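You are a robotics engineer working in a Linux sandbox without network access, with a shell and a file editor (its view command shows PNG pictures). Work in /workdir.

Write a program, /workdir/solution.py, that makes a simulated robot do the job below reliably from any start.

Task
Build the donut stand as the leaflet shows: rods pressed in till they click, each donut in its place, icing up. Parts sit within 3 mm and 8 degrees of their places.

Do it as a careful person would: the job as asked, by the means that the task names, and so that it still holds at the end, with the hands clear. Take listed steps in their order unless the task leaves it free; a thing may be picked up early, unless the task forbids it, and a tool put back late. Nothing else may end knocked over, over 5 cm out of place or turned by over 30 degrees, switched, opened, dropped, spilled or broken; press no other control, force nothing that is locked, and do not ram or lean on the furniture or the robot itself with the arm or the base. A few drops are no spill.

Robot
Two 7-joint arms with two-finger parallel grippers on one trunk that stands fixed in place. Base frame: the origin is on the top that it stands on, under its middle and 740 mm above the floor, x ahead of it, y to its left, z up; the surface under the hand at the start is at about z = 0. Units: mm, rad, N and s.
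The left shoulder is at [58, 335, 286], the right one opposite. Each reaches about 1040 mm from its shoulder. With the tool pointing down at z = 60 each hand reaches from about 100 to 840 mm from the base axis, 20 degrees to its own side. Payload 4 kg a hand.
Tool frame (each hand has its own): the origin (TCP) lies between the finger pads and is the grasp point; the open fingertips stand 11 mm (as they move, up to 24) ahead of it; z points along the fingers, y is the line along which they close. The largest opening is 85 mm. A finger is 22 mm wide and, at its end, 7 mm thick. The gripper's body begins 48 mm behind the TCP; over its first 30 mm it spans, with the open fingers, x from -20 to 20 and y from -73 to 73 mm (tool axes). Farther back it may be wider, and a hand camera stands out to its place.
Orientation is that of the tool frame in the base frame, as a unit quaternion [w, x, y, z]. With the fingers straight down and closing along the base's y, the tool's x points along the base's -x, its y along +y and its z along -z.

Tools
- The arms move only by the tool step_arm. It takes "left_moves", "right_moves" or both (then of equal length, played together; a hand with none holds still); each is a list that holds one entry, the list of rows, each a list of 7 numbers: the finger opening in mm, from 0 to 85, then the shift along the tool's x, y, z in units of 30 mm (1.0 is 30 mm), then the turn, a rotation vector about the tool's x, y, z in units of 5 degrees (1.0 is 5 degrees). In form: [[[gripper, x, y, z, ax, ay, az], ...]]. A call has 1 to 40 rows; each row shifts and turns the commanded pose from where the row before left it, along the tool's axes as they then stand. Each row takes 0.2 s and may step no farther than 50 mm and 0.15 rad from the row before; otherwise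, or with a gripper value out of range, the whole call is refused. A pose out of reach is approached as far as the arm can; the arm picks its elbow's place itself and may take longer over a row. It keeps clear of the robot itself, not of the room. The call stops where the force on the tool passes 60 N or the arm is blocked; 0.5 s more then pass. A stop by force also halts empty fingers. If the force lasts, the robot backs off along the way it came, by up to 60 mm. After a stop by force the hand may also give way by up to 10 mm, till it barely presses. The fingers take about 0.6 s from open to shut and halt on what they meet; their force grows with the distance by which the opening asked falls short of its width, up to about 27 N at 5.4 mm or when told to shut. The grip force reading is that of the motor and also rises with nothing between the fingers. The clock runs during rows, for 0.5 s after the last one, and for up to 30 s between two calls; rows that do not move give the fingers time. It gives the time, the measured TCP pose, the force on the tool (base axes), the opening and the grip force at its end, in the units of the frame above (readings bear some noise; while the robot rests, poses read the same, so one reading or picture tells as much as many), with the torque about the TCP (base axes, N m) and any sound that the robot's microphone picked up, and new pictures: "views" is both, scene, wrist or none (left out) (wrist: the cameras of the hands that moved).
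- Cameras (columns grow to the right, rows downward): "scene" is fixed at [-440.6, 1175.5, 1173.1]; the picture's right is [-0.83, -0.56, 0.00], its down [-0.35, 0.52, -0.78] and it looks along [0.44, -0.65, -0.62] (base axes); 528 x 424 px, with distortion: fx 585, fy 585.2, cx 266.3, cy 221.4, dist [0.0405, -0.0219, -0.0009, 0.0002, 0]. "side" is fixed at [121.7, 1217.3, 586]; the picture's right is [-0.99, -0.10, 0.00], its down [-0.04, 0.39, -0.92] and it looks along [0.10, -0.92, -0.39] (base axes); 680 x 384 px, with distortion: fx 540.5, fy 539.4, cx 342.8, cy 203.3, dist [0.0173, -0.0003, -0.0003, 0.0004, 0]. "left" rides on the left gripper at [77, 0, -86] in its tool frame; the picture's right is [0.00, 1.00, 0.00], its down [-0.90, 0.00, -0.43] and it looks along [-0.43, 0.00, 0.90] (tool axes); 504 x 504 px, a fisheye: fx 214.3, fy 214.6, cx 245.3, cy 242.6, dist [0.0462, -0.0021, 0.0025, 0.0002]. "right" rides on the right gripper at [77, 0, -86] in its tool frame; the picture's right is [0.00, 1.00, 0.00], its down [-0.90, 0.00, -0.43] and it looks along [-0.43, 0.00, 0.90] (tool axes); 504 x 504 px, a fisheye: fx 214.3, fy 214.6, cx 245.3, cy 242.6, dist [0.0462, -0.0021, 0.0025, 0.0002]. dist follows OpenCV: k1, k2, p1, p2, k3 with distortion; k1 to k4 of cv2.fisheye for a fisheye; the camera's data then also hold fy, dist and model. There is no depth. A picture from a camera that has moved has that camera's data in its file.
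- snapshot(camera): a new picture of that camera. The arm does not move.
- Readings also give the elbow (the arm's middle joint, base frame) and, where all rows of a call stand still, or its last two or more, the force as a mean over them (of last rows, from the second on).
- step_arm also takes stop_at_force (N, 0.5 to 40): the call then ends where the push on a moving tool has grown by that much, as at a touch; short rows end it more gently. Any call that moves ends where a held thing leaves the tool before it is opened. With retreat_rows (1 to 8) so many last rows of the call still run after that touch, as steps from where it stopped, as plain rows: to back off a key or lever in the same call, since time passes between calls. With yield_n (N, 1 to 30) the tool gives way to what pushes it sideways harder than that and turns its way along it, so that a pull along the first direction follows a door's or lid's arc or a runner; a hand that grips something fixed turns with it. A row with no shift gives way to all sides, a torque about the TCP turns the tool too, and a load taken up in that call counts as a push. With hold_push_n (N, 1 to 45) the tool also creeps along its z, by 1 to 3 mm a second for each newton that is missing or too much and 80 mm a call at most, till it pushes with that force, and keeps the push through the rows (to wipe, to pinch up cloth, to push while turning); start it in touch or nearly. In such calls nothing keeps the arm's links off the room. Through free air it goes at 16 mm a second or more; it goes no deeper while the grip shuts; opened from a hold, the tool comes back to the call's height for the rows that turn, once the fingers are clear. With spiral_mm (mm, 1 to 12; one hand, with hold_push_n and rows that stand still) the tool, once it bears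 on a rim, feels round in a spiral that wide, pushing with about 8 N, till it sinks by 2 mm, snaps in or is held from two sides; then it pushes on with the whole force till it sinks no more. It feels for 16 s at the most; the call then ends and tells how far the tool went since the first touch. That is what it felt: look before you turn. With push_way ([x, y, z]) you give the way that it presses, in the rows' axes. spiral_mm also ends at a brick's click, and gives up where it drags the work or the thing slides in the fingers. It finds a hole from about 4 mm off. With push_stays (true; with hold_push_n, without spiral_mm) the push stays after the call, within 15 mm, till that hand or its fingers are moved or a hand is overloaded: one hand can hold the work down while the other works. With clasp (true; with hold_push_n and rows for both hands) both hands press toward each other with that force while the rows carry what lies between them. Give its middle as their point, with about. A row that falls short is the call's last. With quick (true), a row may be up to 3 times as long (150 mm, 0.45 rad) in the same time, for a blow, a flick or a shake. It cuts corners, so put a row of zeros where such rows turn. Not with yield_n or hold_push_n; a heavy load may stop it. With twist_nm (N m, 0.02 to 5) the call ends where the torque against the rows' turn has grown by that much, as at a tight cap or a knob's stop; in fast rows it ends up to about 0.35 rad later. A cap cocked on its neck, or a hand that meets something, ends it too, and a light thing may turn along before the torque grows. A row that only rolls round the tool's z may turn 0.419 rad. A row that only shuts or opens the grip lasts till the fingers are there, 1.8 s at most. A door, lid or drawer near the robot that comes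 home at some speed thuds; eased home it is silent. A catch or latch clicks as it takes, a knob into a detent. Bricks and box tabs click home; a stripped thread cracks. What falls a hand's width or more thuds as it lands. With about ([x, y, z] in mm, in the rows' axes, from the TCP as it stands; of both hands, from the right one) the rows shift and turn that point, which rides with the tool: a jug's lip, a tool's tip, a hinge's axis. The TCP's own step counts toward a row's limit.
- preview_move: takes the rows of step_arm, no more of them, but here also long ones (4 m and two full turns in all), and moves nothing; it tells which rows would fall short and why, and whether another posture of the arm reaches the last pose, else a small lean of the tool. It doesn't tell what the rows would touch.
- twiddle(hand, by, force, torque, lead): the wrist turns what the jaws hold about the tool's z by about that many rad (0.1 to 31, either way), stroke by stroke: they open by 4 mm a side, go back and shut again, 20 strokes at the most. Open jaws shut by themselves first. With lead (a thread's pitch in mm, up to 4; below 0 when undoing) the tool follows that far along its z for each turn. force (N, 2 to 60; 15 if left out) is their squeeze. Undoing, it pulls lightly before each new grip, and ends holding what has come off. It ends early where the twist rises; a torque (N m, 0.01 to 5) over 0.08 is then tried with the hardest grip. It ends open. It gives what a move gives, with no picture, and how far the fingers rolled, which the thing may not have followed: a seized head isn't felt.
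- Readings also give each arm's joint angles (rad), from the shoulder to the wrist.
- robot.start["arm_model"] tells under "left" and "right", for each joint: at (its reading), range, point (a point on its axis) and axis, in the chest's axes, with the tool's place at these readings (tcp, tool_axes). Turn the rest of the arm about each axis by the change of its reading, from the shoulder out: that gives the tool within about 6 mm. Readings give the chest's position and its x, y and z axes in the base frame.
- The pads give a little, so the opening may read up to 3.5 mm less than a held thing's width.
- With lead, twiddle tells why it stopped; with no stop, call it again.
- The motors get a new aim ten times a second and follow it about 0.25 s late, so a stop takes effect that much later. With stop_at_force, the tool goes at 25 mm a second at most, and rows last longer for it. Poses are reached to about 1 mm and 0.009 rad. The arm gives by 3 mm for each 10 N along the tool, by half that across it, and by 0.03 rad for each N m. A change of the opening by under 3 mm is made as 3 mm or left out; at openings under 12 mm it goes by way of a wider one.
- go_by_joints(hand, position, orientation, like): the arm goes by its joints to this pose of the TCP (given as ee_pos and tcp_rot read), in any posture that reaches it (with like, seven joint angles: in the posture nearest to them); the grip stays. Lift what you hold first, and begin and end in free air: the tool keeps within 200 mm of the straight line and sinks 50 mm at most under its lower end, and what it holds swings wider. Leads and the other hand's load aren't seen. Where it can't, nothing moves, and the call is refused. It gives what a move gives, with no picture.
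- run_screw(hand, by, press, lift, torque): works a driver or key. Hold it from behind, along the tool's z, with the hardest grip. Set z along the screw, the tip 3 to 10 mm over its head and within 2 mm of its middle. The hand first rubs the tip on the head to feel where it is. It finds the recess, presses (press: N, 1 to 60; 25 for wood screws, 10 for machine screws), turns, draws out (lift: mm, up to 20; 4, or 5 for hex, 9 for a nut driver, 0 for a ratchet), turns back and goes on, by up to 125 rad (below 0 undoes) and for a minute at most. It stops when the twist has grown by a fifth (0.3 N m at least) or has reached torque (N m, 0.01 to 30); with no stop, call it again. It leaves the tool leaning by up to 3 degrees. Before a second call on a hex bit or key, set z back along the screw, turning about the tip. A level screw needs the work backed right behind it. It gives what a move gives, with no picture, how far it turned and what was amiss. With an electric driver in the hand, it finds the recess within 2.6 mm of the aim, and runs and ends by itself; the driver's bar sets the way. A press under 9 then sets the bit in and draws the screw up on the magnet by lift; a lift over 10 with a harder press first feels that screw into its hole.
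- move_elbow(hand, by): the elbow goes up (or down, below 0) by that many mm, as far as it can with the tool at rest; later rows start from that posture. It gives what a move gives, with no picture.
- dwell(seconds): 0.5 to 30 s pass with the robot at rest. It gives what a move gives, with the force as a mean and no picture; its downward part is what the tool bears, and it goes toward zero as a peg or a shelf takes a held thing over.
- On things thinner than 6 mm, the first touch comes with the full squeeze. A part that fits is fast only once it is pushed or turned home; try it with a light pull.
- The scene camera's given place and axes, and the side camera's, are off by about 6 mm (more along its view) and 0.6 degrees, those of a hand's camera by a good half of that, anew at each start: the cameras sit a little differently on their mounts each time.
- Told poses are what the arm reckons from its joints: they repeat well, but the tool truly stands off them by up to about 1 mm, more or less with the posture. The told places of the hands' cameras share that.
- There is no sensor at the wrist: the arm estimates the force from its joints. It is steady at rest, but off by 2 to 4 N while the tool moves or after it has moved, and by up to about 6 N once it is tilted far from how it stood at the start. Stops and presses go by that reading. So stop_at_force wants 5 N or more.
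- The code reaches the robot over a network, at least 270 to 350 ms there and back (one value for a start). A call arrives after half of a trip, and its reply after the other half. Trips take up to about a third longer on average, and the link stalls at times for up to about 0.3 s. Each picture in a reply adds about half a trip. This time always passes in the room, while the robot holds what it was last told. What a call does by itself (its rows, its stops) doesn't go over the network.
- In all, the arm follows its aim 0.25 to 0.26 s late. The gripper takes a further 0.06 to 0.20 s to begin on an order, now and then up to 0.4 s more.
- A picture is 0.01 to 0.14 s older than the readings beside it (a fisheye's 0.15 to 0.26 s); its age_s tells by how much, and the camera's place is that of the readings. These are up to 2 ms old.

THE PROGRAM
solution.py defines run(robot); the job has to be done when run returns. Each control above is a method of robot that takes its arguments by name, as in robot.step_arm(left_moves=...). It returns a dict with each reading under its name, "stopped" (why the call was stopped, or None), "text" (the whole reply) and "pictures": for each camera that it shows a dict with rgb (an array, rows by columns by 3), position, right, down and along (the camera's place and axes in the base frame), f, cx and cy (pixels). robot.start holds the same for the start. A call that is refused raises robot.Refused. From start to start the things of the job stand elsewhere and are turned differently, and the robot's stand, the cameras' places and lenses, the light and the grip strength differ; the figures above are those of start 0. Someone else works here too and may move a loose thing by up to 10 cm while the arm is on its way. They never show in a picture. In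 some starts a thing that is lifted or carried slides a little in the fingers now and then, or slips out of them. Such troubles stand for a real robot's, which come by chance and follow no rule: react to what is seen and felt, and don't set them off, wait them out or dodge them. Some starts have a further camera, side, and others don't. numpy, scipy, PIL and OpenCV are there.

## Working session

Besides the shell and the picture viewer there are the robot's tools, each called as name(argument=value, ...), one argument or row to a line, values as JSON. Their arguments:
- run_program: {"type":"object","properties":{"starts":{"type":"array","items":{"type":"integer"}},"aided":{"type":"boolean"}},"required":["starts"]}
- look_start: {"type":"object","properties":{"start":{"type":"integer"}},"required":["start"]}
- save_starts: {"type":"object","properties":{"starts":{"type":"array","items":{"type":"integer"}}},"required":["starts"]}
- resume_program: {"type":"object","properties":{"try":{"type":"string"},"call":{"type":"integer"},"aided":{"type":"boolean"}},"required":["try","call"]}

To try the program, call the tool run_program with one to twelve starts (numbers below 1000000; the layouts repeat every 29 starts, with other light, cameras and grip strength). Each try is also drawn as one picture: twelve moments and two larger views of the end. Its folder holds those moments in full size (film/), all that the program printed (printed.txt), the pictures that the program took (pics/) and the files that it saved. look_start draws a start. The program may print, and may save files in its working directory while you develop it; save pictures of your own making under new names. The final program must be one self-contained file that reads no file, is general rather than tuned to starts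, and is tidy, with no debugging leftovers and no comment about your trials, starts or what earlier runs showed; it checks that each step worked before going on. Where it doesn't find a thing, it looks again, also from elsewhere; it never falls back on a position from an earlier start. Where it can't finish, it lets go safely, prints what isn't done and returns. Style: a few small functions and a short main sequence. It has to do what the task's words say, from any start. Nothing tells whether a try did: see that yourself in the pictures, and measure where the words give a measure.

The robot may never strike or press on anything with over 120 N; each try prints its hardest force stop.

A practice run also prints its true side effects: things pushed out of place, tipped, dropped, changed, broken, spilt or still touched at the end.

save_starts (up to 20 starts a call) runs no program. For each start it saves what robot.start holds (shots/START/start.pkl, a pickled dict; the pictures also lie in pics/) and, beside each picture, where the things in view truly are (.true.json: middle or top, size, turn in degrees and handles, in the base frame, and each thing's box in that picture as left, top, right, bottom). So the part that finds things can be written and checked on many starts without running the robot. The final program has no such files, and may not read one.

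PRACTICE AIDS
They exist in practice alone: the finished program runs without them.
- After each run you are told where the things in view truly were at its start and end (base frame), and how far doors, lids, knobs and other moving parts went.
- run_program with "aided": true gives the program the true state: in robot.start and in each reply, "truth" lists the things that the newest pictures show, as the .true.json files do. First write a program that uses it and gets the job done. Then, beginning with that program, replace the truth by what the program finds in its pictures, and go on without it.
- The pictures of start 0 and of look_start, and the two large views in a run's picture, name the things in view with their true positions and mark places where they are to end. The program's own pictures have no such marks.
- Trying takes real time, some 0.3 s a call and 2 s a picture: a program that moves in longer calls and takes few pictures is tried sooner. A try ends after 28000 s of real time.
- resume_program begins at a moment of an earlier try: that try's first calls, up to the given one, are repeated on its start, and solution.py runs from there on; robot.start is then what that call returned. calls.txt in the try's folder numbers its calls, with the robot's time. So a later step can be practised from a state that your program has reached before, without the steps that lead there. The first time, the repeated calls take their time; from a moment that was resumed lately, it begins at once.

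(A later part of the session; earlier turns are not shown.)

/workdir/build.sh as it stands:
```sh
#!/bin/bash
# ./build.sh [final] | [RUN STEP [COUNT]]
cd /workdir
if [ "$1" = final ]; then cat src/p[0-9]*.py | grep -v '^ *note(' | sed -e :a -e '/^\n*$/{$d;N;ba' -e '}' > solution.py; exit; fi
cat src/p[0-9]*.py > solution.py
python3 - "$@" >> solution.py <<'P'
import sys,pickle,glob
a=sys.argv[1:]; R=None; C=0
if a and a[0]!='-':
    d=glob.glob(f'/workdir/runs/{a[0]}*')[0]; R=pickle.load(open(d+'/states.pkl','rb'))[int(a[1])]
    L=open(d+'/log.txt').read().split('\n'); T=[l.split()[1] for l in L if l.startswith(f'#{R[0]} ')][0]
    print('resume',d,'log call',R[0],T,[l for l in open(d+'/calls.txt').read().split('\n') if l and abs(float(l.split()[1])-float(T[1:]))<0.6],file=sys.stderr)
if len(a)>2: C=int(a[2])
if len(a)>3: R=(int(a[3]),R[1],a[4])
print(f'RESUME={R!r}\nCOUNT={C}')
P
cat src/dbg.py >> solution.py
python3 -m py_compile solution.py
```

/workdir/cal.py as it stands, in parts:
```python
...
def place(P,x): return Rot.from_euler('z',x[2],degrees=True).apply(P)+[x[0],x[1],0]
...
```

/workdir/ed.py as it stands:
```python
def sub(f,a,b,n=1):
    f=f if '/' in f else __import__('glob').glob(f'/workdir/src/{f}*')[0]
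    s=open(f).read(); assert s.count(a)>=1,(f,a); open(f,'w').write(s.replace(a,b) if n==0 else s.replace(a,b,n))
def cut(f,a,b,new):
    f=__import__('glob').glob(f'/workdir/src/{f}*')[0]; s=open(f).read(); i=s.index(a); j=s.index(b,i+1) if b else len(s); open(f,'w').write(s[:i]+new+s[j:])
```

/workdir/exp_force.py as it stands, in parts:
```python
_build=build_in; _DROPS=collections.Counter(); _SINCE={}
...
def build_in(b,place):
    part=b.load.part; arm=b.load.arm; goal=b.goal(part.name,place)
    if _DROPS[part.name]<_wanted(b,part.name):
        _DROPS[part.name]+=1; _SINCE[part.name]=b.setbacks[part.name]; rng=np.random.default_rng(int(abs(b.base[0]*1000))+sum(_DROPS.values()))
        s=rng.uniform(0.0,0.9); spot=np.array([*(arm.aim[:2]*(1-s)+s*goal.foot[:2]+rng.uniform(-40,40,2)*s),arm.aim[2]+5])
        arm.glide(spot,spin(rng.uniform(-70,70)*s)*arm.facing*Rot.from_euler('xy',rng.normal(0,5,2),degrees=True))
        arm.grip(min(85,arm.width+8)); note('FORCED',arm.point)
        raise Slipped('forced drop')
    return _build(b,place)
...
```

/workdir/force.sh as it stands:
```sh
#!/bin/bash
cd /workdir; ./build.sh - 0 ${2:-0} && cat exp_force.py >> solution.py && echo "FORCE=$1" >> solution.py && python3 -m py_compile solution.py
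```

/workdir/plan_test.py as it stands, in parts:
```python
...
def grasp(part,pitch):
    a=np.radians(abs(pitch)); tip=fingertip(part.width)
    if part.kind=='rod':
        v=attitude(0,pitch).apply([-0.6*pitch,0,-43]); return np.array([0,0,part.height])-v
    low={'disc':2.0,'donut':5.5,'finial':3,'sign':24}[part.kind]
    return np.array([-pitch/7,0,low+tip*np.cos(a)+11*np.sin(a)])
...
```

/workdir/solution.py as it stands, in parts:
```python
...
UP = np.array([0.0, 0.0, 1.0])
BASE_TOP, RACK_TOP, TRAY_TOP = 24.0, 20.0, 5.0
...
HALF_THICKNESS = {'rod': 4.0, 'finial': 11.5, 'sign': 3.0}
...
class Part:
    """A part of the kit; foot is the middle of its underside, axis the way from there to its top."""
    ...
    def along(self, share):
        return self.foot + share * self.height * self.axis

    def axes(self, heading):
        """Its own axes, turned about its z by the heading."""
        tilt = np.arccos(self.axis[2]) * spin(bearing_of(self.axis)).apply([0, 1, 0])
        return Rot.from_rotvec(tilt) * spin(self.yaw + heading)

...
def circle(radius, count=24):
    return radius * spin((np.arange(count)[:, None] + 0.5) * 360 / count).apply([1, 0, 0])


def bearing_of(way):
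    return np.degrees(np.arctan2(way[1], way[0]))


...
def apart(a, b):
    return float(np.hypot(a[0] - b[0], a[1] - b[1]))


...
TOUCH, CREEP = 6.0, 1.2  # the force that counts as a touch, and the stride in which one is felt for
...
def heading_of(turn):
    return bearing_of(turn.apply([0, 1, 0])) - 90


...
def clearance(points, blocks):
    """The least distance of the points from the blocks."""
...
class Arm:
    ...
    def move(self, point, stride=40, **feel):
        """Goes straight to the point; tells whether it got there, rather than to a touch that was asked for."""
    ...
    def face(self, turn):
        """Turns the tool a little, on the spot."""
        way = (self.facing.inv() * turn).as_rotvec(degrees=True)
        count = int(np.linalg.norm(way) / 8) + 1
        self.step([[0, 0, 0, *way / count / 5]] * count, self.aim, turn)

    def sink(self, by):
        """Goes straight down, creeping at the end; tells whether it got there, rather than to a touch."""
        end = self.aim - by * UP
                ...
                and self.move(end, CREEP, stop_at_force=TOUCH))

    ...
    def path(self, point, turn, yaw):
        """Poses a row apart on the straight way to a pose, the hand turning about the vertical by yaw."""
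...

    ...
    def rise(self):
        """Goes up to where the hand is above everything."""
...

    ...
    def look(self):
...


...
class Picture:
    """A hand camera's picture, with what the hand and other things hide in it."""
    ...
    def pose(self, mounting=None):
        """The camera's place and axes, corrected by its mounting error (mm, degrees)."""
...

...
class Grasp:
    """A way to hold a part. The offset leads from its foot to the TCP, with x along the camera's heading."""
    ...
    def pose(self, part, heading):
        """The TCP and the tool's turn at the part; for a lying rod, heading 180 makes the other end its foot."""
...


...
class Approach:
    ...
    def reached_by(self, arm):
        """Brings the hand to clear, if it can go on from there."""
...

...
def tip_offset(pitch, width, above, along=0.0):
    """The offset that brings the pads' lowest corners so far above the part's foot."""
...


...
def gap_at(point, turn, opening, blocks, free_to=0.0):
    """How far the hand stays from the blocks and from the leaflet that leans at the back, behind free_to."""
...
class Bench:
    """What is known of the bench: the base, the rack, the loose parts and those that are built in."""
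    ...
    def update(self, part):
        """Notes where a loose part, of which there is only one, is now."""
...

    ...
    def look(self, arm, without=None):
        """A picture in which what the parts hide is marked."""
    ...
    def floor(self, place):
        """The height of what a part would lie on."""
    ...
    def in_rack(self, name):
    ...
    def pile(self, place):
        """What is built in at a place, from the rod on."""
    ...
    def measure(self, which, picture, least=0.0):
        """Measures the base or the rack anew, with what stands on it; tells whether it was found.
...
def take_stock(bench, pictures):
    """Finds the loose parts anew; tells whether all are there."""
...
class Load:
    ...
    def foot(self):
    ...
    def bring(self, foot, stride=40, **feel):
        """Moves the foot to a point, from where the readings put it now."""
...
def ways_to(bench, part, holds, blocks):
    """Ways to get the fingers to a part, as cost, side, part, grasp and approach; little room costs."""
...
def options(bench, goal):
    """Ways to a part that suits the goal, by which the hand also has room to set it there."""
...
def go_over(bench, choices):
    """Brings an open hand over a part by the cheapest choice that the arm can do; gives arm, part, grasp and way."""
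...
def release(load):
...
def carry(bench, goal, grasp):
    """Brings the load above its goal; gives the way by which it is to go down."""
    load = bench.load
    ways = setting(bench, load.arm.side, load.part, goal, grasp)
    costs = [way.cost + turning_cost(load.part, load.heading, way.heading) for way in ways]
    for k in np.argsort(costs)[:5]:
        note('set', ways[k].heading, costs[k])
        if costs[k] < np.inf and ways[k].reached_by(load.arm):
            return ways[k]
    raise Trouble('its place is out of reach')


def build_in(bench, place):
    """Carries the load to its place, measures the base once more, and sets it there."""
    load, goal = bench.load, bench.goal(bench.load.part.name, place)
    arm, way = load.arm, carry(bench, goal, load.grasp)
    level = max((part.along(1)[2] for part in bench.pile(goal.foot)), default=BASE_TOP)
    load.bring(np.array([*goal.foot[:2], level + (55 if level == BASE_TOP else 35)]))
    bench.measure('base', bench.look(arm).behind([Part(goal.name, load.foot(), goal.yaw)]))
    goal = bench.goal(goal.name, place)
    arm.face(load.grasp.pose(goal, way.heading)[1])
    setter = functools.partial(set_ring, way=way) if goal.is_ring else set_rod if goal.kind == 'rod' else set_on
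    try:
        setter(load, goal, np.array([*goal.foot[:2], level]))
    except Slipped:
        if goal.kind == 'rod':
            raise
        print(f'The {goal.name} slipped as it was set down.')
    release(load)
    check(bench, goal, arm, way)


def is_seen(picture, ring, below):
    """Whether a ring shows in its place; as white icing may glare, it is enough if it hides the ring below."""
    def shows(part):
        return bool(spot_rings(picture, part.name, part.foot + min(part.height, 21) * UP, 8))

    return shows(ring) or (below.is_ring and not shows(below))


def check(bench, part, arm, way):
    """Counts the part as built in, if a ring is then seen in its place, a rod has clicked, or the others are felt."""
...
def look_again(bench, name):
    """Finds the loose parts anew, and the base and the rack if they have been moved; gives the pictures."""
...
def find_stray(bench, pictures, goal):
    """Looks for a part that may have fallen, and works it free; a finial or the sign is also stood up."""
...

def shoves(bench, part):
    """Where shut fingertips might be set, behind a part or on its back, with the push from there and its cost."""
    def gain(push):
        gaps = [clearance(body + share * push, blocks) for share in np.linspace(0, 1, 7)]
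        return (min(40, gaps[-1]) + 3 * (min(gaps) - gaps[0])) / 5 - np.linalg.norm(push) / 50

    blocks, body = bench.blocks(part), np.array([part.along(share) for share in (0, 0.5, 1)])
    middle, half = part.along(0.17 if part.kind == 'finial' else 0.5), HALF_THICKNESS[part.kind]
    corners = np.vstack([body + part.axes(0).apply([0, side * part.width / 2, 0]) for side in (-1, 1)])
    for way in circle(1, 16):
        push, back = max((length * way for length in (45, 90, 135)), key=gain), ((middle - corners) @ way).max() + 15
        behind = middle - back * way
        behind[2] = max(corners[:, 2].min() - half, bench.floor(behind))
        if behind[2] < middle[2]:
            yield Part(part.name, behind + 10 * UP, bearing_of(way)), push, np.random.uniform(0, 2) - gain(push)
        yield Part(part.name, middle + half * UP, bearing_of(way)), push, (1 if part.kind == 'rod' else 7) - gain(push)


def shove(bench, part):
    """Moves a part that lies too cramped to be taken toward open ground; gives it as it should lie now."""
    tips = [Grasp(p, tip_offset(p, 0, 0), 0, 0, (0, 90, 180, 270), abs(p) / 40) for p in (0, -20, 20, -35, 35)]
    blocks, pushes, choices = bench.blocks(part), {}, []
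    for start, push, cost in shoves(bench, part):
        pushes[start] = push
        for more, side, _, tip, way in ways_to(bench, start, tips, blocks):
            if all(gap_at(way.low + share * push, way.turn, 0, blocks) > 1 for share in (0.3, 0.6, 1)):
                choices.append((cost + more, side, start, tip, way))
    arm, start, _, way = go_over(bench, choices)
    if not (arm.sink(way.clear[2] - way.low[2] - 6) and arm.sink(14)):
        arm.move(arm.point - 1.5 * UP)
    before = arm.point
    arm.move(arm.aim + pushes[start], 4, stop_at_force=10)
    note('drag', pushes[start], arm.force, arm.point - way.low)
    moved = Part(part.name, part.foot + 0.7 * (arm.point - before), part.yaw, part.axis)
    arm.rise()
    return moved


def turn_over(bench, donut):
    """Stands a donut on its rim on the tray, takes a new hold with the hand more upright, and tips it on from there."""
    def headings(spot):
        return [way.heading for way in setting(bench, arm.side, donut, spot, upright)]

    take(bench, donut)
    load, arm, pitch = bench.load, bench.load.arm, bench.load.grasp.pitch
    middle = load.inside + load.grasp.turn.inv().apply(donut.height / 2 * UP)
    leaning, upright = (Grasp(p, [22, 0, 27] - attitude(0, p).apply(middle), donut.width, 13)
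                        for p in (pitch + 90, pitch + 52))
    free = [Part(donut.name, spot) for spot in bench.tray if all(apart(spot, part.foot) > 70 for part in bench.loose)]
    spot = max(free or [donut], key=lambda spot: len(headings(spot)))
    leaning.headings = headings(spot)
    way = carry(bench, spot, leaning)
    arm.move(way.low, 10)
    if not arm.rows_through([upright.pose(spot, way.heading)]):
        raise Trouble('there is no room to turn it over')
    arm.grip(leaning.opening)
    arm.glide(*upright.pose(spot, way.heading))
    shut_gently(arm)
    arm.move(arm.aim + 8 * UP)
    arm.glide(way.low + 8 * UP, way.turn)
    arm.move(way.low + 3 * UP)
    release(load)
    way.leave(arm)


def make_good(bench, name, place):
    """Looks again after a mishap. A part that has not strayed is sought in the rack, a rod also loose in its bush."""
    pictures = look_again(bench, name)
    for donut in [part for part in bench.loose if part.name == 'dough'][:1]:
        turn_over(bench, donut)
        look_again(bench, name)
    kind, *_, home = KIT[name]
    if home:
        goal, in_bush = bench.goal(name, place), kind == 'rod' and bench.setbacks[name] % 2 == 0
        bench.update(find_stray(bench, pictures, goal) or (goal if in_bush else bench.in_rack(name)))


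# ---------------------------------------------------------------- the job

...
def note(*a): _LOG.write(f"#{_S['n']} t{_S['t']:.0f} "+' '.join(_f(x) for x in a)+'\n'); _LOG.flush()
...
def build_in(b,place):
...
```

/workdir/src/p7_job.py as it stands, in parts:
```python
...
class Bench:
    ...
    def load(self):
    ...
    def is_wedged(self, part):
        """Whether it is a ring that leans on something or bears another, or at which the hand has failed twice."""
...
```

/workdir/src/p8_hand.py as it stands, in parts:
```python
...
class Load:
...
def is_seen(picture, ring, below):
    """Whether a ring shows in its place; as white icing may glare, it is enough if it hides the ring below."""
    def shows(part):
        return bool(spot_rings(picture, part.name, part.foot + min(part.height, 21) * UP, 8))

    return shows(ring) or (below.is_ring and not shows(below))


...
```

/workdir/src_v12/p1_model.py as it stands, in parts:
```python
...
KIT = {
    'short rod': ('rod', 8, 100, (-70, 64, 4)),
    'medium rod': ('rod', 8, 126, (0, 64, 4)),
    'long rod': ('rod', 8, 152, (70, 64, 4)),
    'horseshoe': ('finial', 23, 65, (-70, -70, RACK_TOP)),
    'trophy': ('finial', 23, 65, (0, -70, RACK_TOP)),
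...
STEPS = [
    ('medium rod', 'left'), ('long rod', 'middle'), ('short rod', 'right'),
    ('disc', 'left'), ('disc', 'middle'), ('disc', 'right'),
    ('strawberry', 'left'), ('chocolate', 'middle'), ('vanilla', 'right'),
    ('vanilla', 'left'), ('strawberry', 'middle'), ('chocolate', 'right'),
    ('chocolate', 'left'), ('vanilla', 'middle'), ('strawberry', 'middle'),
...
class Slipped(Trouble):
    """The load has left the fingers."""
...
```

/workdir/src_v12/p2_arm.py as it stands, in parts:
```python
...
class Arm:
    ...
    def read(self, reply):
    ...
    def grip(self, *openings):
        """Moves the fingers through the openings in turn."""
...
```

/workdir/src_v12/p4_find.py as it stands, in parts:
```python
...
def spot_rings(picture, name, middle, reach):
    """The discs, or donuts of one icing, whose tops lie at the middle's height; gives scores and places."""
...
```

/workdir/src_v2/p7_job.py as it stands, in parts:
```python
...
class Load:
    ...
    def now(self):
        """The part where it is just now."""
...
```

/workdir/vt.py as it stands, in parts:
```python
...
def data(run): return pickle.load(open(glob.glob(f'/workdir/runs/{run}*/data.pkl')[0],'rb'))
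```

```bash
cd /workdir && ls runs | tail -20 && ls runs/057_start140 runs/057_start140/film && grep -n "TROUBLE\|STEP\|stock\|GAVE" runs/057_start140/log.txt | tail -40
```

```text
055_start125
055_start126
056_start127
056_start128
056_start129
056_start130
056_start131
056_start132
056_start133
056_start134
056_start135
056_start136
057_start137
057_start138
057_start139
057_start140
057_start141
057_start142
057_start143
057_start144
runs/057_start140:
calls.txt
data.pkl
film
film.png
log.txt
pics
printed.txt
solution.py
states.pkl

runs/057_start140/film:
00_0s.png
01_44s.png
02_84s.png
03_151s.png
04_216s.png
05_308s.png
06_383s.png
07_533s.png
08_731s.png
09_964s.png
10_1071s.png
11_1249s.png
12:#10 t32 stock [312.00 -238.00 272.00] 19
66:#61 t164 stock [315.00 -239.68 272.00] 19
67:#61 t164 STEP 0 medium rod left
116:#99 t237 STEP 1 long rod middle
164:#136 t306 STEP 2 short rod right
212:#173 t371 STEP 3 disc left
270:#219 t454 STEP 4 disc middle
312:#252 t516 STEP 5 disc right
382:#306 t605 STEP 6 strawberry left
430:#343 t660 STEP 7 chocolate middle
479:#381 t721 STEP 8 vanilla right
514:#409 t765 TROUBLE it slipped out of the fingers
526:#418 t791 stock [310.76 -241.15 270.57] 19
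556:#442 t836 TROUBLE it slipped out of the fingers
568:#451 t865 stock [310.76 -241.15 270.57] 18
579:#459 t889 stock [310.76 -241.15 270.57] 18
590:#467 t916 stock [310.76 -241.15 270.57] 18
638:#504 t988 STEP 9 vanilla left
687:#542 t1055 STEP 10 strawberry middle
700:#552 t1078 TROUBLE the fingers met something
712:#561 t1102 stock [310.76 -241.15 270.57] 19
713:#561 t1102 TROUBLE it is not to be seen, or no hand has room at it
725:#570 t1131 stock [310.76 -241.15 270.57] 19
726:#570 t1131 TROUBLE it is not to be seen, or no hand has room at it
738:#579 t1158 stock [310.76 -241.15 270.57] 19
739:#579 t1158 TROUBLE it is not to be seen, or no hand has room at it
751:#588 t1184 stock [310.76 -241.15 270.57] 16
762:#596 t1210 stock [310.76 -241.15 270.57] 18
773:#604 t1239 stock [310.76 -241.15 270.57] 19
774:#604 t1239 TROUBLE it is not to be seen, or no hand has room at it
776:#605 t1244 GAVE UP strawberry
```

View /workdir/start0/pics/000_left.png

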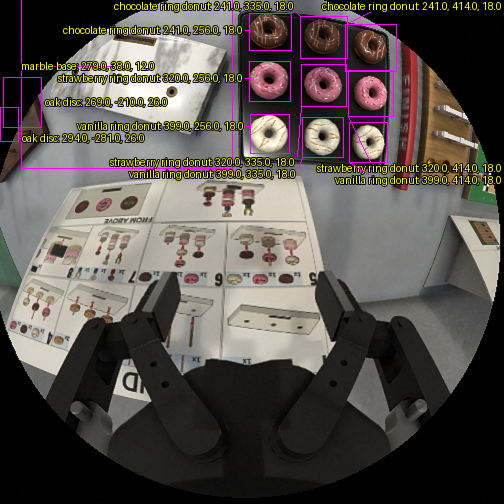

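```bash
cd /workdir && python3 - <<'P'
import pickle,cv2,numpy as np
D=pickle.load(open('runs/057_start140/data.pkl','rb'))
print(len(D)); 
ims=[]
for d in D[-30:]:
    if d['side']=='left' and d['point'][2]>300: ims.append(d)
for d in ims: print(d['n'],d['point'].round())
d=ims[-1]; print([(t['name'],t['centre'],t.get('tilt')) for t in d['truth'] if 'donut' in t['name']])
im=np.hstack([cv2.resize(x['pic']['rgb'][60:300,100:420],None,fx=2,fy=2,interpolation=cv2.INTER_CUBIC) for x in ims[-2:]])
cv2.imwrite('/tmp/v.png',im[...,::-1])
P
```

```text
102
561 [330. 220. 330.]
570 [260. 370. 330.]
579 [259. 370. 330.]
588 [400.  70. 330.]
596 [330. 220. 330.]
604 [259. 370. 330.]
[('strawberry ring donut', [296.0, 408.0, 18.0], 0), ('vanilla ring donut', [163.0, -36.0, 48.0], 0), ('chocolate ring donut', [217.0, 407.0, 18.0], 0), ('chocolate ring donut', [218.0, 328.0, 18.0], 0), ('strawberry ring donut', [289.0, 326.0, 18.0], 0), ('vanilla ring donut', [306.0, 92.0, 74.0], 0), ('strawberry ring donut', [309.0, 91.0, 48.0], 0), ('vanilla ring donut', [325.0, 345.0, 28.0], 134), ('chocolate ring donut', [236.0, 30.0, 48.0], 0)]
```

View /tmp/v.png

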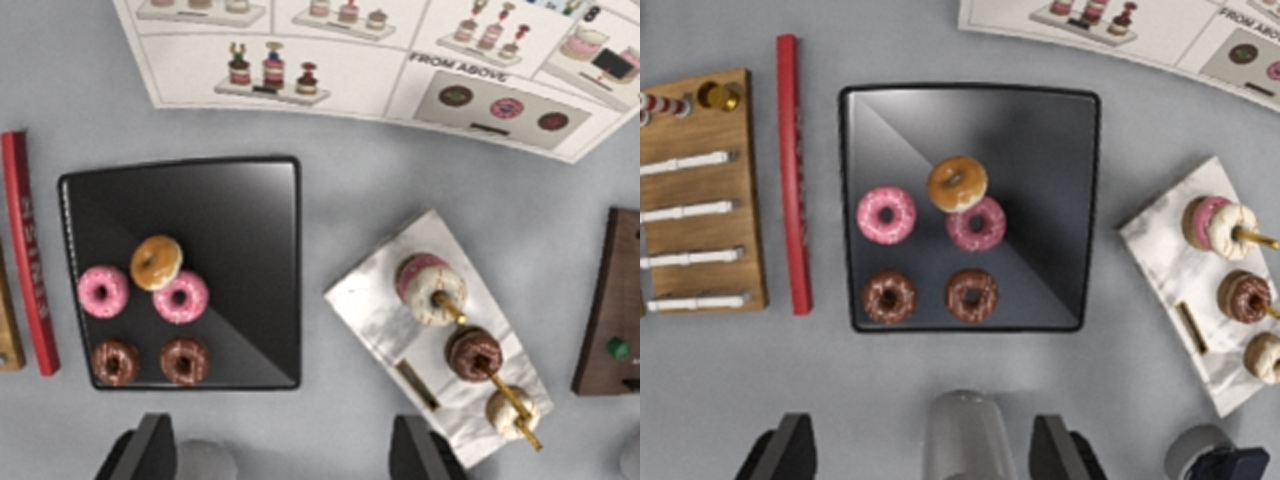

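```bash
cd /workdir && cat > /tmp/e3.py <<'P'
import sys; sys.path.insert(0,'/workdir')
from ed import *
sub('p8',"""        if costs[k] < np.inf and ways[k].reached_by(load.arm):
            return ways[k]
""","""        load.way = ways[k]
        if costs[k] < np.inf and load.way.reached_by(load.arm):
            return load.way
""")
cut('p8','def build_in','def is_seen','''def build_in(bench, place):
    """Carries the load to its place, measures the base once more, and sets it there."""
    load, goal = bench.load, bench.goal(bench.load.part.name, place)
    level = max((part.along(1)[2] for part in bench.pile(goal.foot)), default=BASE_TOP)
    setter = set_ring if goal.is_ring else set_rod if goal.kind == 'rod' else set_on
    try:
        carry(bench, goal, load.grasp)
        load.bring(np.array([*goal.foot[:2], level + (55 if level == BASE_TOP else 35)]))
        bench.measure('base', bench.look(load.arm).behind([Part(goal.name, load.foot(), goal.yaw)]))
        goal = bench.goal(goal.name, place)
        load.arm.face(load.grasp.pose(goal, load.way.heading)[1])
        setter(load, goal, np.array([*goal.foot[:2], level]))
    except Slipped:
        if goal.kind == 'rod' or apart(load.foot(), goal.foot) > 8:
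            raise
        print(f'The {goal.name} slipped above its place.')
    release(load)
    check(bench, goal, load.arm, load.way)


''')
cut('p9','def shoves','def turn_over','''def shoves(bench, part):
    """Where shut fingertips might be set, behind a part or on its back, with the push from there and its cost."""
    def gain(push):
        gaps = [clearance(body + share * push, blocks) for share in np.linspace(0, 1, 7)]
        return (min(40, gaps[-1]) + 3 * (min(gaps) - gaps[0])) / 5 - np.linalg.norm(push) / 50

    blocks, body = bench.blocks(part), np.array([part.along(share) for share in (0, 0.5, 1)])
    middle, half = part.along(0.17 if part.kind == 'finial' else 0.5), HALF_THICKNESS.get(part.kind, part.height / 2)
    sides = [body + part.axes(0).apply([0, side * part.width / 2, 0]) for side in (-1, 1)]
    corners = middle + circle(part.width / 2 + 4) if part.is_ring else np.vstack(sides)
    for way in circle(1, 16):
        push, back = max((length * way for length in (45, 90, 135)), key=gain), ((middle - corners) @ way).max() + 15
        behind = middle - back * way
        behind[2] = max(corners[:, 2].min() - half, bench.floor(behind))
        if behind[2] < middle[2]:
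            yield Part(part.name, behind + 10 * UP, bearing_of(way)), push, np.random.uniform(0, 2) - gain(push)
        if part.kind != 'donut':
            cost = 1 if part.kind == 'rod' else 7
            yield Part(part.name, middle + half * UP, bearing_of(way)), push, cost - gain(push)


def shove(bench, *parts):
    """Moves one of the parts, which lie too cramped to be taken, toward open ground; gives it as it should lie now."""
    tips = [Grasp(p, tip_offset(p, 0, 0), 0, 0, (0, 90, 180, 270), abs(p) / 40) for p in (0, -20, 20, -35, 35)]
    plans, choices = {}, []
    for part in parts:
        blocks = bench.blocks(part)
        for start, push, cost in shoves(bench, part):
            plans[start] = part, push
            choices += [(cost + more, side, start, tip, way) for more, side, _, tip, way in ways_to(bench, start, tips, blocks)
                        if all(gap_at(way.low + share * push, way.turn, 0, blocks, start.foot[0] + 10) > 1
                               for share in (0.3, 0.6, 1))]
    arm, start, _, way = go_over(bench, choices)
    part, push = plans[start]
    if not (arm.sink(way.clear[2] - way.low[2] - 6) and arm.sink(14)):
        arm.move(arm.point + (1 if part.kind == 'donut' else -1.5) * UP)
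    before = arm.point
    arm.move(arm.aim + push, 3, stop_at_force=TOUCH if part.kind == 'donut' else 10)
    note('drag', part.name, push, arm.force, arm.point - way.low)
    moved = Part(part.name, part.foot + 0.7 * (arm.point - before), part.yaw, part.axis)
    arm.rise()
    return moved


''')
cut('p9','def make_good','# ---------------------------------------------------------------- the job','''def free_ring(bench, goal):
    """Turns donuts icing up and shoves rings apart, till one that suits the goal can be taken."""
    for _ in range(4):
        wanted = [part for part in bench.loose if part.name in (goal.name, 'dough')]
        if not wanted or options(bench, goal):
            return
        if overturned := [part for part in wanted if part.name == 'dough' and options(bench, part)]:
            turn_over(bench, overturned[0])
        else:
            shove(bench, *(part for part in bench.loose
                           if part.is_ring and any(apart(part.foot, ring.foot) < 60 for ring in wanted)))
        look_again(bench, goal.name)


def make_good(bench, name, place):
    """Looks again after a mishap. A part that has not strayed is sought in the rack, a rod also loose in its bush."""
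    pictures = look_again(bench, name)
    goal = bench.goal(name, place)
    if goal.is_ring:
        free_ring(bench, goal)
    else:
        in_bush = goal.kind == 'rod' and bench.setbacks[name] % 2 == 0
        bench.update(find_stray(bench, pictures, goal) or (goal if in_bush else bench.in_rack(name)))


''')
P
python3 /tmp/e3.py && ./build.sh final && python3 lint.py; cat lint.py; cat rp.py; awk 'length>120' solution.py
```

```text
LONG 1669 127 choices += [(cost + more, side, start, tip, way) for more, s
BIG resting_place 25
unused top []
undefined set()
1770 lines
import ast,re,collections
src=open('solution.py').read(); t=ast.parse(src)
for i,l in enumerate(src.split('\n'),1):
    if len(l)>120: print('LONG',i,len(l),l.strip()[:60])
words=collections.Counter(re.findall(r'\w+',src))
for n in ast.walk(t):
    if isinstance(n,(ast.FunctionDef,ast.ClassDef)) and words[n.name]<2 and not n.name.startswith('__') and n.name!='run': print('UNUSED def',n.name)
    if isinstance(n,ast.FunctionDef):
        loads={x.id for x in ast.walk(n) if isinstance(x,ast.Name) and isinstance(x.ctx,ast.Load)}
        stores={x.id for x in ast.walk(n) if isinstance(x,ast.Name) and isinstance(x.ctx,ast.Store)}|{a.arg for a in n.args.args}
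        if u:=stores-loads-{'_','self'}: print('unused',n.name,u)
        if n.end_lineno-n.lineno>24: print('BIG',n.name,n.end_lineno-n.lineno)
import builtins
top={x.id for s in t.body if isinstance(s,ast.Assign) for x in ast.walk(s) if isinstance(x,ast.Name) and isinstance(x.ctx,ast.Store)}
print('unused top',[k for k in top if words[k]<2])
defined=top|{n.name for n in ast.walk(t) if isinstance(n,(ast.FunctionDef,ast.ClassDef))}|{x.id for x in ast.walk(t) if isinstance(x,ast.Name) and isinstance(x.ctx,ast.Store)}|{a.arg for a in ast.walk(t) if isinstance(a,ast.arg)}|{a.asname or a.name for a in ast.walk(t) if isinstance(a,ast.alias)}|set(dir(builtins))|{h.name for h in ast.walk(t) if isinstance(h,ast.ExceptHandler)}
print('undefined',{x.id for x in ast.walk(t) if isinstance(x,ast.Name)}-defined); print(len(src.split('\n')),'lines')
import json,glob,types,numpy as np,importlib.util,sys
from PIL import Image
spec=importlib.util.spec_from_file_location('S','/workdir/solution_056.py'); S=importlib.util.module_from_spec(spec); sys.modules['S']=S; spec.loader.exec_module(S)
Rot=S.Rot
def pic(f,width=85,mounting=None,S=S):
    j=json.load(open(f+'.json')); j['rgb']=np.array(Image.open(f+'.png').convert('RGB'))
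    A=np.array([j['right'],j['down'],j['along']],float)
    T=np.array([[0,1,0],[-0.9,0,-0.43],[-0.43,0,0.9]]); T/=np.linalg.norm(T,axis=1,keepdims=True)
    turn=Rot.from_matrix(A.T@T); point=np.array(j['position'])-turn.apply([77,0,-86])
    j['position']=np.array(j['position'],float)
    arm=types.SimpleNamespace(point=point,turn=turn,width=width,mounting=np.zeros(6) if mounting is None else mounting)
    p=S.Picture(j,arm); p.arm=arm; return p
def calib(run,side,base,S=S):
    fs=[f[:-4] for f in sorted(glob.glob(f'{run}/pics/0[0-6]?_{side}.png')) if int(f.split('/')[-1][:3])>(16 if side=='left' else 44)][:6]
    P=[];Q=[]
    for f in fs:
        p=pic(f,S=S); fr=S.spot_base(p,np.array(base,float),120)[1]
        pose,share=S.fit(p,[(S.BRASS_EDGE,S.BLUE,1)],[*fr,0],[4,4,2,4])
        if share>0.6: P.append(p);Q.append(pose)
    return S.calibrate(P,Q)
            choices += [(cost + more, side, start, tip, way) for more, side, _, tip, way in ways_to(bench, start, tips, blocks)
```

```bash
cd /workdir && ls runs/*/data.pkl | awk -F/ '{print $2}' | tr '\n' ' '; cat vt.py; cat src/p5b_fallen.py | head -60
```

```text
010_start44 011_start30 011_start33 011_start34 011_start37 011_start41 011_start54 012_start0 014_start0 016_start0 017_start0 018_start0 019_start0 020_start1 020_start2 020_start3 020_start4 020_start5 020_start6 020_start7 020_start8 022_start7 023_start10 023_start11 023_start12 023_start13 023_start14 023_start15 023_start16 023_start17 023_start18 023_start9 026_start1 026_start9 027_start9 028_start11 028_start13 030_start0 030_start12 030_start19 030_start8 031_start8 032_start8 033_start8 034_start12 035_start12 036_start12 037_start12 038_start12 038_start20 038_start21 038_start22 038_start23 038_start24 038_start25 038_start26 038_start27 038_start8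 039_start1 039_start2 039_start3 039_start4 039_start5 039_start6 040_start1 040_start2 041_start1 041_start2 042_start1 042_start2 043_start1 043_start2 044_start1 044_start3 045_start1 045_start2 045_start3 046_start100 046_start101 046_start102 046_start103 046_start104 046_start105 046_start22 046_start23 046_start26 046_start8 047_start10 047_start11 047_start13 047_start14 047_start16 047_start7 047_start9 048_start106 048_start107 048_start108 048_start109 049_start110 049_start111 049_start112 049_start113 049_start114 050_start115 050_start116 050_start117 050_start118 051_start116 052_start115 052_start116 052_start117 052_start118 053_start119 053_start120 053_start121 053_start122 054_start119 054_start120 054_start121 054_start122 055_start123 055_start124 055_start125 055_start126 057_start137 057_start138 057_start139 057_start140 057_start141 057_start142 057_start143 057_start144 import glob,pickle,types,time
for _f in sorted(glob.glob('/workdir/src/p[1-5]*_*.py')): exec(open(_f).read())
from mont import mont,save,st
def fake(d,mounting=None):
    return types.SimpleNamespace(mounting=np.zeros(6) if mounting is None else mounting,width=d['width'],point=d['point'],turn=Rot.from_quat(d['turn']),side=d['side'])
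def sets(pat='runs/01[01]_start*/data.pkl'):
    for f in sorted(glob.glob(pat)):
        D=pickle.load(open(f,'rb')); T={}
        for d in D:
            for t in d['truth'] or []: T[(t['name'],tuple(t['centre']))]=t
        yield f.split('/')[1],D,list(T.values())
def startsets():
    import lay
    for i in range(29):
        s=st(i); D=[]
        for side in SIGN:
            w,x,y,z=s[side+'_tcp_rot']; D.append(dict(tag='start',side=side,pic=s['pictures'][side],point=np.array(s[side+'_ee_pos']),turn=[x,y,z,w],width=85))
        yield i,D,lay.truth(i)

def pic(d,cal=True): return Picture(d['pic'],fake(d,d.get('mounting') if cal else None))
def data(run): return pickle.load(open(glob.glob(f'/workdir/runs/{run}*/data.pkl')[0],'rb'))
# ---------------------------------------------------------------- finding a fallen part in any pose

# a ring inside each figure's edge: half width, half height, rise over the cap's middle, and an inner ring's scale
FIGURES = {'rose': (16, 16, 34, 0.55), 'trophy': (17, 10, 42, 0.5), 'horseshoe': (17, 18, 31, 0.82)}


def looks(picture, name, rgb):
    """How much colours look like the part's body, like its print, and like its white card."""
    logs, bright = np.log(rgb + 3), rgb[..., 0] / picture.bench_grey
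    red, yellow = logs[..., 0] - logs[..., 1], logs[..., 1] - logs[..., 2]
    card = np.clip(2.5 - 14 * np.ptp(logs, axis=-1), 0, 1) * np.clip(4 * (bright - 1), 0, 1)
    if KIT[name][0] == 'rod':
        return [np.clip((yellow - 0.12) / 0.6, 0, 1)]
    if name == 'sign':
        slate = np.clip(6 * (0.8 - bright), 0, 1) * np.clip(2.5 - 16 * abs(red + 0.03), 0, 1)
        return slate, np.clip(8 * yellow, 0, 1) * (abs(red) < 0.1), card
    cap = likeness(rgb, name)
    return cap, cap if name == 'rose' else np.clip(5 * yellow - 0.4, 0, 1) * (red > 0), card


def spot_strays(pictures, earlier, name, near):
    """Places that look like the part and did not in the earlier pictures, the likeliest first."""
    def scored(picture):
        return search(picture, lambda rgb, seen: [np.where(seen, looks(picture, name, rgb)[0], 0.2)],
                      [(body, 0, 1), (around, 0, -0.8)], near * [1, 1, 0] + 14 * UP, 330, yaws)

    kind, half = KIT[name][0], KIT[name][2] / 2 - 2
    body, around, yaws = {'finial': (circle(5), circle(24), [0]),
                          'sign': (field(-30, 30, -6, 6, 3), border(-46, 46, -34, 34), range(0, 180, 10)),
                          'rod': (field(-half, half, 0, 0), field(-half, half, -10, 10, 20), range(0, 180, 2))}[kind]
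    places = scored(pictures[0])[0]
    now, before = (np.max([scored(picture)[1] for picture in group], 0) for group in (pictures, earlier))
    news = cv2.GaussianBlur(now - 0.8 * cv2.dilate(before, np.ones((13, 13))).clip(0.2) + 0.16, (0, 0), 1)
    scores = news - np.linalg.norm(places[..., :2] - near[:2], axis=-1) / 700
    peaks = (scores == cv2.dilate(scores, np.ones((31, 31)))) & (news > 0.2)
    return places[peaks][np.argsort(-scores[peaks])]


def showing(picture, name, places, turns, points):
    """The looks of points on the part, for each of its poses."""
    rgb, seen = picture.read(picture.project(places[:, None] + points @ turns.inv().as_matrix()))
    return np.where(seen, looks(picture, name, rgb), 0.3)


def upright(points):
    return points[:, [0, 2, 1]]


def finial_scores(picture, name, places, turns):
    """How well the cap and the figure show, each by its area in view, for each pose of the cap's middle."""
    see, ring = functools.partial(showing, picture, name, places, turns), circle(1, 16)
    (width, height, rise, hole), lean = FIGURES[name], Rot.from_euler('x', -FIGURE_LEAN, degrees=True)
    middle, front = lean.apply([0, -4.9, rise]), lean.apply([0, -1, 0])
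    sight = turns.inv().apply(unit(picture.pose()[0] - places))[:, None]
    across = unit(np.cross(sight, UP))
    out = ring[:, :1] * across + ring[:, 1:2] * np.cross(sight, across)
    rim = 11.5 * unit(out * [1, 1, 0]) + 11 * np.sign(out * UP)
    points = np.hstack([0.4 * rim, 0.8 * rim, rim + 2.5 * out])
    crossing = points - middle - sight * ((points - middle) @ front / (sight @ front))[..., None]
    bare = np.hypot(crossing[..., 0] / (width + 5), crossing[..., 2] / (height + 5)) > 1
```

```bash
cd /workdir && cat > /tmp/e4.py <<'P'
import sys; sys.path.insert(0,'/workdir')
from ed import *
cut('p9','def shove(bench','    part, push = plans[start]','''def ways_to_shove(bench, part, start, push):
    """Ways to get shut fingertips to the start of a push, by which the hand has room all through it."""
    tips = [Grasp(p, tip_offset(p, 0, 0), 0, 0, (0, 90, 180, 270), abs(p) / 40) for p in (0, -20, 20, -35, 35)]
    blocks = bench.blocks(part)
    return [(*choice, way) for *choice, way in ways_to(bench, start, tips, blocks)
            if all(gap_at(way.low + share * push, way.turn, 0, blocks, start.foot[0]) > 1 for share in (0.3, 0.6, 1))]


def shove(bench, *parts):
    """Moves one of the parts, which lie too cramped to be taken, toward open ground; gives it as it should lie now."""
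    plans, choices = {}, []
    for part in parts:
        for start, push, cost in shoves(bench, part):
            plans[start] = part, push
            choices += [(cost + more, *rest) for more, *rest in ways_to_shove(bench, part, start, push)]
    arm, start, _, way = go_over(bench, choices)
''')
P
python3 /tmp/e4.py && ./build.sh final && python3 lint.py
cat > reg_stock.py <<'P'
import sys,glob,pickle,types,importlib.util,numpy as np
from multiprocessing import Pool
def load(path,name):
    spec=importlib.util.spec_from_file_location(name,path); M=importlib.util.module_from_spec(spec); sys.modules[name]=M; spec.loader.exec_module(M); M.note=lambda *a:None; return M
N=load('/workdir/solution.py','N'); O=load('/workdir/solution_056.py','O')
def fake(d,M): return types.SimpleNamespace(mounting=d['mounting'],width=d['width'],point=d['point'],turn=M.Rot.from_quat(d['turn']),side=d['side'])
def one(f):
    D=pickle.load(open(f,'rb')); out=[]
    if not D or 'mounting' not in D[0]: return f,[]
    groups=[]; cur=[]
    for d in D:
        high=abs(d['point'][2]-330)<2 and abs(abs(N.heading_of(N.Rot.from_quat(d['turn'])))-180)<2 or (abs(d['point'][2]-330)<2 and d['width']>0 and abs((N.heading_of(N.Rot.from_quat(d['turn']))-180+180)%360-180)<2)
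        if high: cur.append(d)
        elif cur: groups.append(cur); cur=[]
    if cur: groups.append(cur)
    tray=None
    for g in groups:
        g=g[:3]; later=next((d for d in D if d['n']>=g[-1]['n'] and d['rack'] is not None),None)
        if later is None or len(g)<3: continue
        res=[]
        for M in (O,N):
            b=M.Bench.__new__(M.Bench); b.base,b.rack=later['base'],later['rack']; b.tray=tray or []
            b.built=[M.Part(n,ft,y) for n,ft,y in g[0]['built']]; b.loose=[]; b.mishaps=[]; b.fences=[]
            ok=M.take_stock(b,[M.Picture(d['pic'],fake(d,M)).behind(b.built) for d in g])
            res.append((ok,sorted((p.name,*map(int,p.foot.round())) for p in b.loose if p.is_ring)))
        if tray is None: tray=[p.foot for p in b.loose if p.kind=='donut']
        wedged=[(p.name,*map(int,p.foot.round())) for p in b.loose if b.is_wedged(p)]
        if res[0]!=res[1] or wedged: out.append((g[0]['n'],len(b.built),res[0][0],res[1][0],'old only',[x for x in res[0][1] if x not in res[1][1]],'new only',[x for x in res[1][1] if x not in res[0][1]],'wedged',wedged))
        else: out.append(None)
    return f,out
if __name__=='__main__':
    fs=sorted(f for p in sys.argv[1:] for f in glob.glob(f'runs/{p}*/data.pkl'))
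    with Pool(4) as P:
        for f,out in P.imap(one,fs):
            print(f.split('/')[1],len(out),flush=True)
            for o in out:
                if o: print('    ',o)
P
nproc; timeout 560 python3 reg_stock.py 038 046 057
```

```text
BIG resting_place 25
unused top []
undefined set()
1774 lines
2
038_start12 2
038_start20 3
038_start21 1
038_start22 9
038_start23 3
038_start24 2
038_start25 1
038_start26 8
038_start27 3
038_start8 6
     (235, 3, True, True, 'old only', [], 'new only', [], 'wedged', [('disc', 389, 184, 0)])
     (308, 5, True, True, 'old only', [], 'new only', [], 'wedged', [('disc', 391, 178, 0)])
     (328, 5, False, np.False_, 'old only', [], 'new only', [('vanilla', 388, 470, 5)], 'wedged', [('disc', 391, 179, 0)])
     (398, 5, True, True, 'old only', [], 'new only', [], 'wedged', [('disc', 389, 183, 0)])
     (428, 5, False, np.False_, 'old only', [], 'new only', [('vanilla', 388, 472, 5)], 'wedged', [('disc', 391, 179, 0)])
046_start100 1
046_start101 1
046_start102 4
     (318, 6, True, True, 'old only', [], 'new only', [], 'wedged', [('dough', 372, -170, 5)])
046_start103 1
046_start104 1
046_start105 1
046_start22 1
046_start23 1
046_start26 3
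046_start8 2
057_start137 5
057_start138 5
057_start139 7
057_start140 4
     (446, 8, False, np.False_, 'old only', [], 'new only', [('dough', 328, 346, 5)], 'wedged', [('strawberry', 292, 328, 5), ('dough', 328, 346, 5)])
     (556, 10, True, True, 'old only', [], 'new only', [], 'wedged', [('strawberry', 290, 324, 5), ('dough', 327, 351, 5)])
057_start141 7
057_start142 5
057_start143 5
057_start144 12
```

```bash
cd /workdir && cat > reg_seen.py <<'P'
from reg_stock import *
def two(f):
    D=pickle.load(open(f,'rb')); out=[]
    if not D or 'mounting' not in D[0]: return f,[]
    for a,d in zip(D,D[1:]):
        if d['step'] and d['built'] and N.KIT[d['step'][0]][0] in('disc','donut') and len(d['built'])<=len(N.STEPS) and N.STEPS[len(d['built'])-1]==d['step'] and d['n']==a['n']+1:
            parts=[N.Part(n,ft,y) for n,ft,y in d['built']]; ring=parts[-1]; below=[p for p in parts[:-1] if N.apart(p.foot,ring.foot)<10][-1]
            p=N.Picture(d['pic'],fake(d,N))
            sc=lambda q:max([s for s,_ in N.spot_rings(p,q.name,q.foot+min(q.height,21)*N.UP,8)],default=0)
            out.append((ring.name,below.name,round(float(sc(ring)),2),round(float(sc(below)),2) if below.is_ring else None))
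    return f,out
if __name__=='__main__':
    import collections
    fs=sorted(f for p in sys.argv[1:] for f in glob.glob(f'runs/{p}*/data.pkl')); A=collections.defaultdict(list)
    with Pool(2) as P:
        for f,out in P.imap(two,fs):
            for o in out:
                A[o[0]].append(o[2])
                if o[2]<0.4 or o[3]: print(f.split('/')[1],o)
    for k,v in A.items(): print(k,len(v),np.percentile(v,[0,5,25,50]).round(2))
P
timeout 560 python3 reg_seen.py 038 046 047 048 049 055 057 | tail -40; python3 - <<'P'
import pickle
D=pickle.load(open('/workdir/runs/046_start102/data.pkl','rb'))
for d in D:
    if 318<=d['n']<=345 and d['truth']: print(d['n'],[(t['name'],t['centre'],t.get('tilt')) for t in d['truth'] if 'donut' in t['name'] and t['centre'][1]<0], d['base'].round(), d['rack'].round())
P
grep -n "TROUBLE\|STEP\|take " runs/046_start102/log.txt | sed -n 14,30p
```

```text
disc 51 [0.64 0.65 0.68 0.88]
strawberry 49 [0.72 0.76 0.82 0.86]
chocolate 49 [0.63 0.66 0.74 0.78]
vanilla 50 [0.48 0.54 0.6  0.66]
318 [('strawberry ring donut', [372.0, -170.0, 22.0], 171), ('chocolate ring donut', [222.0, -57.0, 18.0], 0), ('strawberry ring donut', [301.0, -56.0, 18.0], 0), ('vanilla ring donut', [380.0, -54.0, 18.0], 0), ('strawberry ring donut', [303.0, -135.0, 18.0], 0), ('vanilla ring donut', [387.0, -120.0, 18.0], 0), ('chocolate ring donut', [224.0, -136.0, 18.0], 0)] [ 353. -328.  272.] [ 259. -689.  256.]
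320 [('strawberry ring donut', [372.0, -170.0, 22.0], 171), ('chocolate ring donut', [222.0, -57.0, 18.0], 0), ('strawberry ring donut', [301.0, -56.0, 18.0], 0), ('vanilla ring donut', [380.0, -54.0, 18.0], 0), ('strawberry ring donut', [303.0, -135.0, 18.0], 0), ('vanilla ring donut', [387.0, -120.0, 18.0], 0), ('chocolate ring donut', [224.0, -136.0, 18.0], 0)] [ 353. -328.  272.] [ 259. -689.  256.]
323 [('strawberry ring donut', [372.0, -170.0, 22.0], 171), ('chocolate ring donut', [222.0, -57.0, 18.0], 0), ('strawberry ring donut', [301.0, -56.0, 18.0], 0), ('vanilla ring donut', [380.0, -54.0, 18.0], 0), ('strawberry ring donut', [303.0, -135.0, 18.0], 0), ('vanilla ring donut', [387.0, -120.0, 18.0], 0), ('chocolate ring donut', [224.0, -136.0, 18.0], 0)] [ 353. -328.  272.] [ 259. -689.  256.]
329 [('strawberry ring donut', [372.0, -170.0, 22.0], 171), ('chocolate ring donut', [222.0, -57.0, 18.0], 0), ('strawberry ring donut', [301.0, -56.0, 18.0], 0), ('vanilla ring donut', [380.0, -54.0, 18.0], 0), ('strawberry ring donut', [303.0, -135.0, 18.0], 0), ('vanilla ring donut', [387.0, -120.0, 18.0], 0), ('chocolate ring donut', [224.0, -136.0, 18.0], 0)] [ 355. -359.  272.] [ 259. -689.  256.]
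334 [('strawberry ring donut', [372.0, -170.0, 22.0], 171), ('chocolate ring donut', [222.0, -57.0, 18.0], 0), ('strawberry ring donut', [301.0, -56.0, 18.0], 0), ('vanilla ring donut', [380.0, -54.0, 18.0], 0), ('strawberry ring donut', [303.0, -135.0, 18.0], 0), ('vanilla ring donut', [387.0, -120.0, 18.0], 0), ('chocolate ring donut', [224.0, -136.0, 18.0], 0)] [ 355. -359.  272.] [ 259. -689.  256.]
348:#278 t536 take strawberry right -36 54 0 0.89
396:#314 t605 TROUBLE it is not where it should be
409:#323 t629 take dough left -42 54 60 1.20
469:#373 t726 take strawberry left -36 54 0 0.74
516:#410 t789 STEP 7 chocolate middle
517:#410 t789 take chocolate left -28 54 260 0.56
564:#447 t864 STEP 8 vanilla right
565:#447 t864 take vanilla left -36 54 260 0.67
611:#483 t927 STEP 9 vanilla left
612:#483 t927 take vanilla left -36 54 100 0.79
662:#523 t992 STEP 10 strawberry middle
663:#523 t992 take strawberry left -36 54 60 0.88
709:#559 t1046 STEP 11 chocolate right
710:#559 t1046 take chocolate left -36 54 80 0.75
756:#595 t1107 STEP 12 chocolate left
757:#595 t1107 take chocolate left -36 54 200 0.52
805:#633 t1163 STEP 13 vanilla middle
```

```bash
cd /workdir && python3 - <<'P'
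from ed import *
sub('p8',"return shows(ring) or (below.is_ring and not shows(below))","return shows(ring) or (ring.name == 'vanilla' and not shows(below))")
s=open('exp_force.py').read()
s=s.replace("""        s=rng.uniform(0.0,0.9); spot=np.array([*(arm.aim[:2]*(1-s)+s*goal.foot[:2]+rng.uniform(-40,40,2)*s),arm.aim[2]+5])
""","""        mode=rng.uniform()
        if mode<0.15 and goal.kind!='rod':
            _S['hover']=1; return _build(b,place)
        s=rng.uniform(0.0,0.9); spot=np.array([*(arm.aim[:2]*(1-s)+s*goal.foot[:2]+rng.uniform(-40,40,2)*s),arm.aim[2]+5])
        if mode<0.55 and goal.kind=='donut': s=0.3; spot=arm.aim+[*rng.uniform(-45,45,2),5]
""")
s+='''
_carry=carry
def carry(b,goal,grasp):
    way=_carry(b,goal,grasp)
    if _S.pop('hover',0):
        arm=b.load.arm; arm.grip(min(85,arm.width+8)); note('FORCED hover',arm.point); raise Slipped('forced drop')
    return way
_la=look_again
def look_again(b,name):
    r=_la(b,name)
    if KIT[name][0] in ('disc','donut'):
        note('LOOSE',str([(p.name[:3],*map(int,p.foot.round()),'W'*int(b.is_wedged(p))) for p in b.loose if p.is_ring and (p.name in (name,'dough') or b.is_wedged(p))]))
        note('TRUE',str([(t['name'][:3],*map(int,t['centre']),t['tilt']) for t in _S['truth'] or [] if ('donut' in t['name'] or 'disc' in t['name']) and t['tilt']>3]))
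    return r
'''
open('exp_force.py','w').write(s)
P
./force.sh "{'vanilla':2,'chocolate':2,'strawberry':2,'disc':1}" 15
```

```text
(no output)
```

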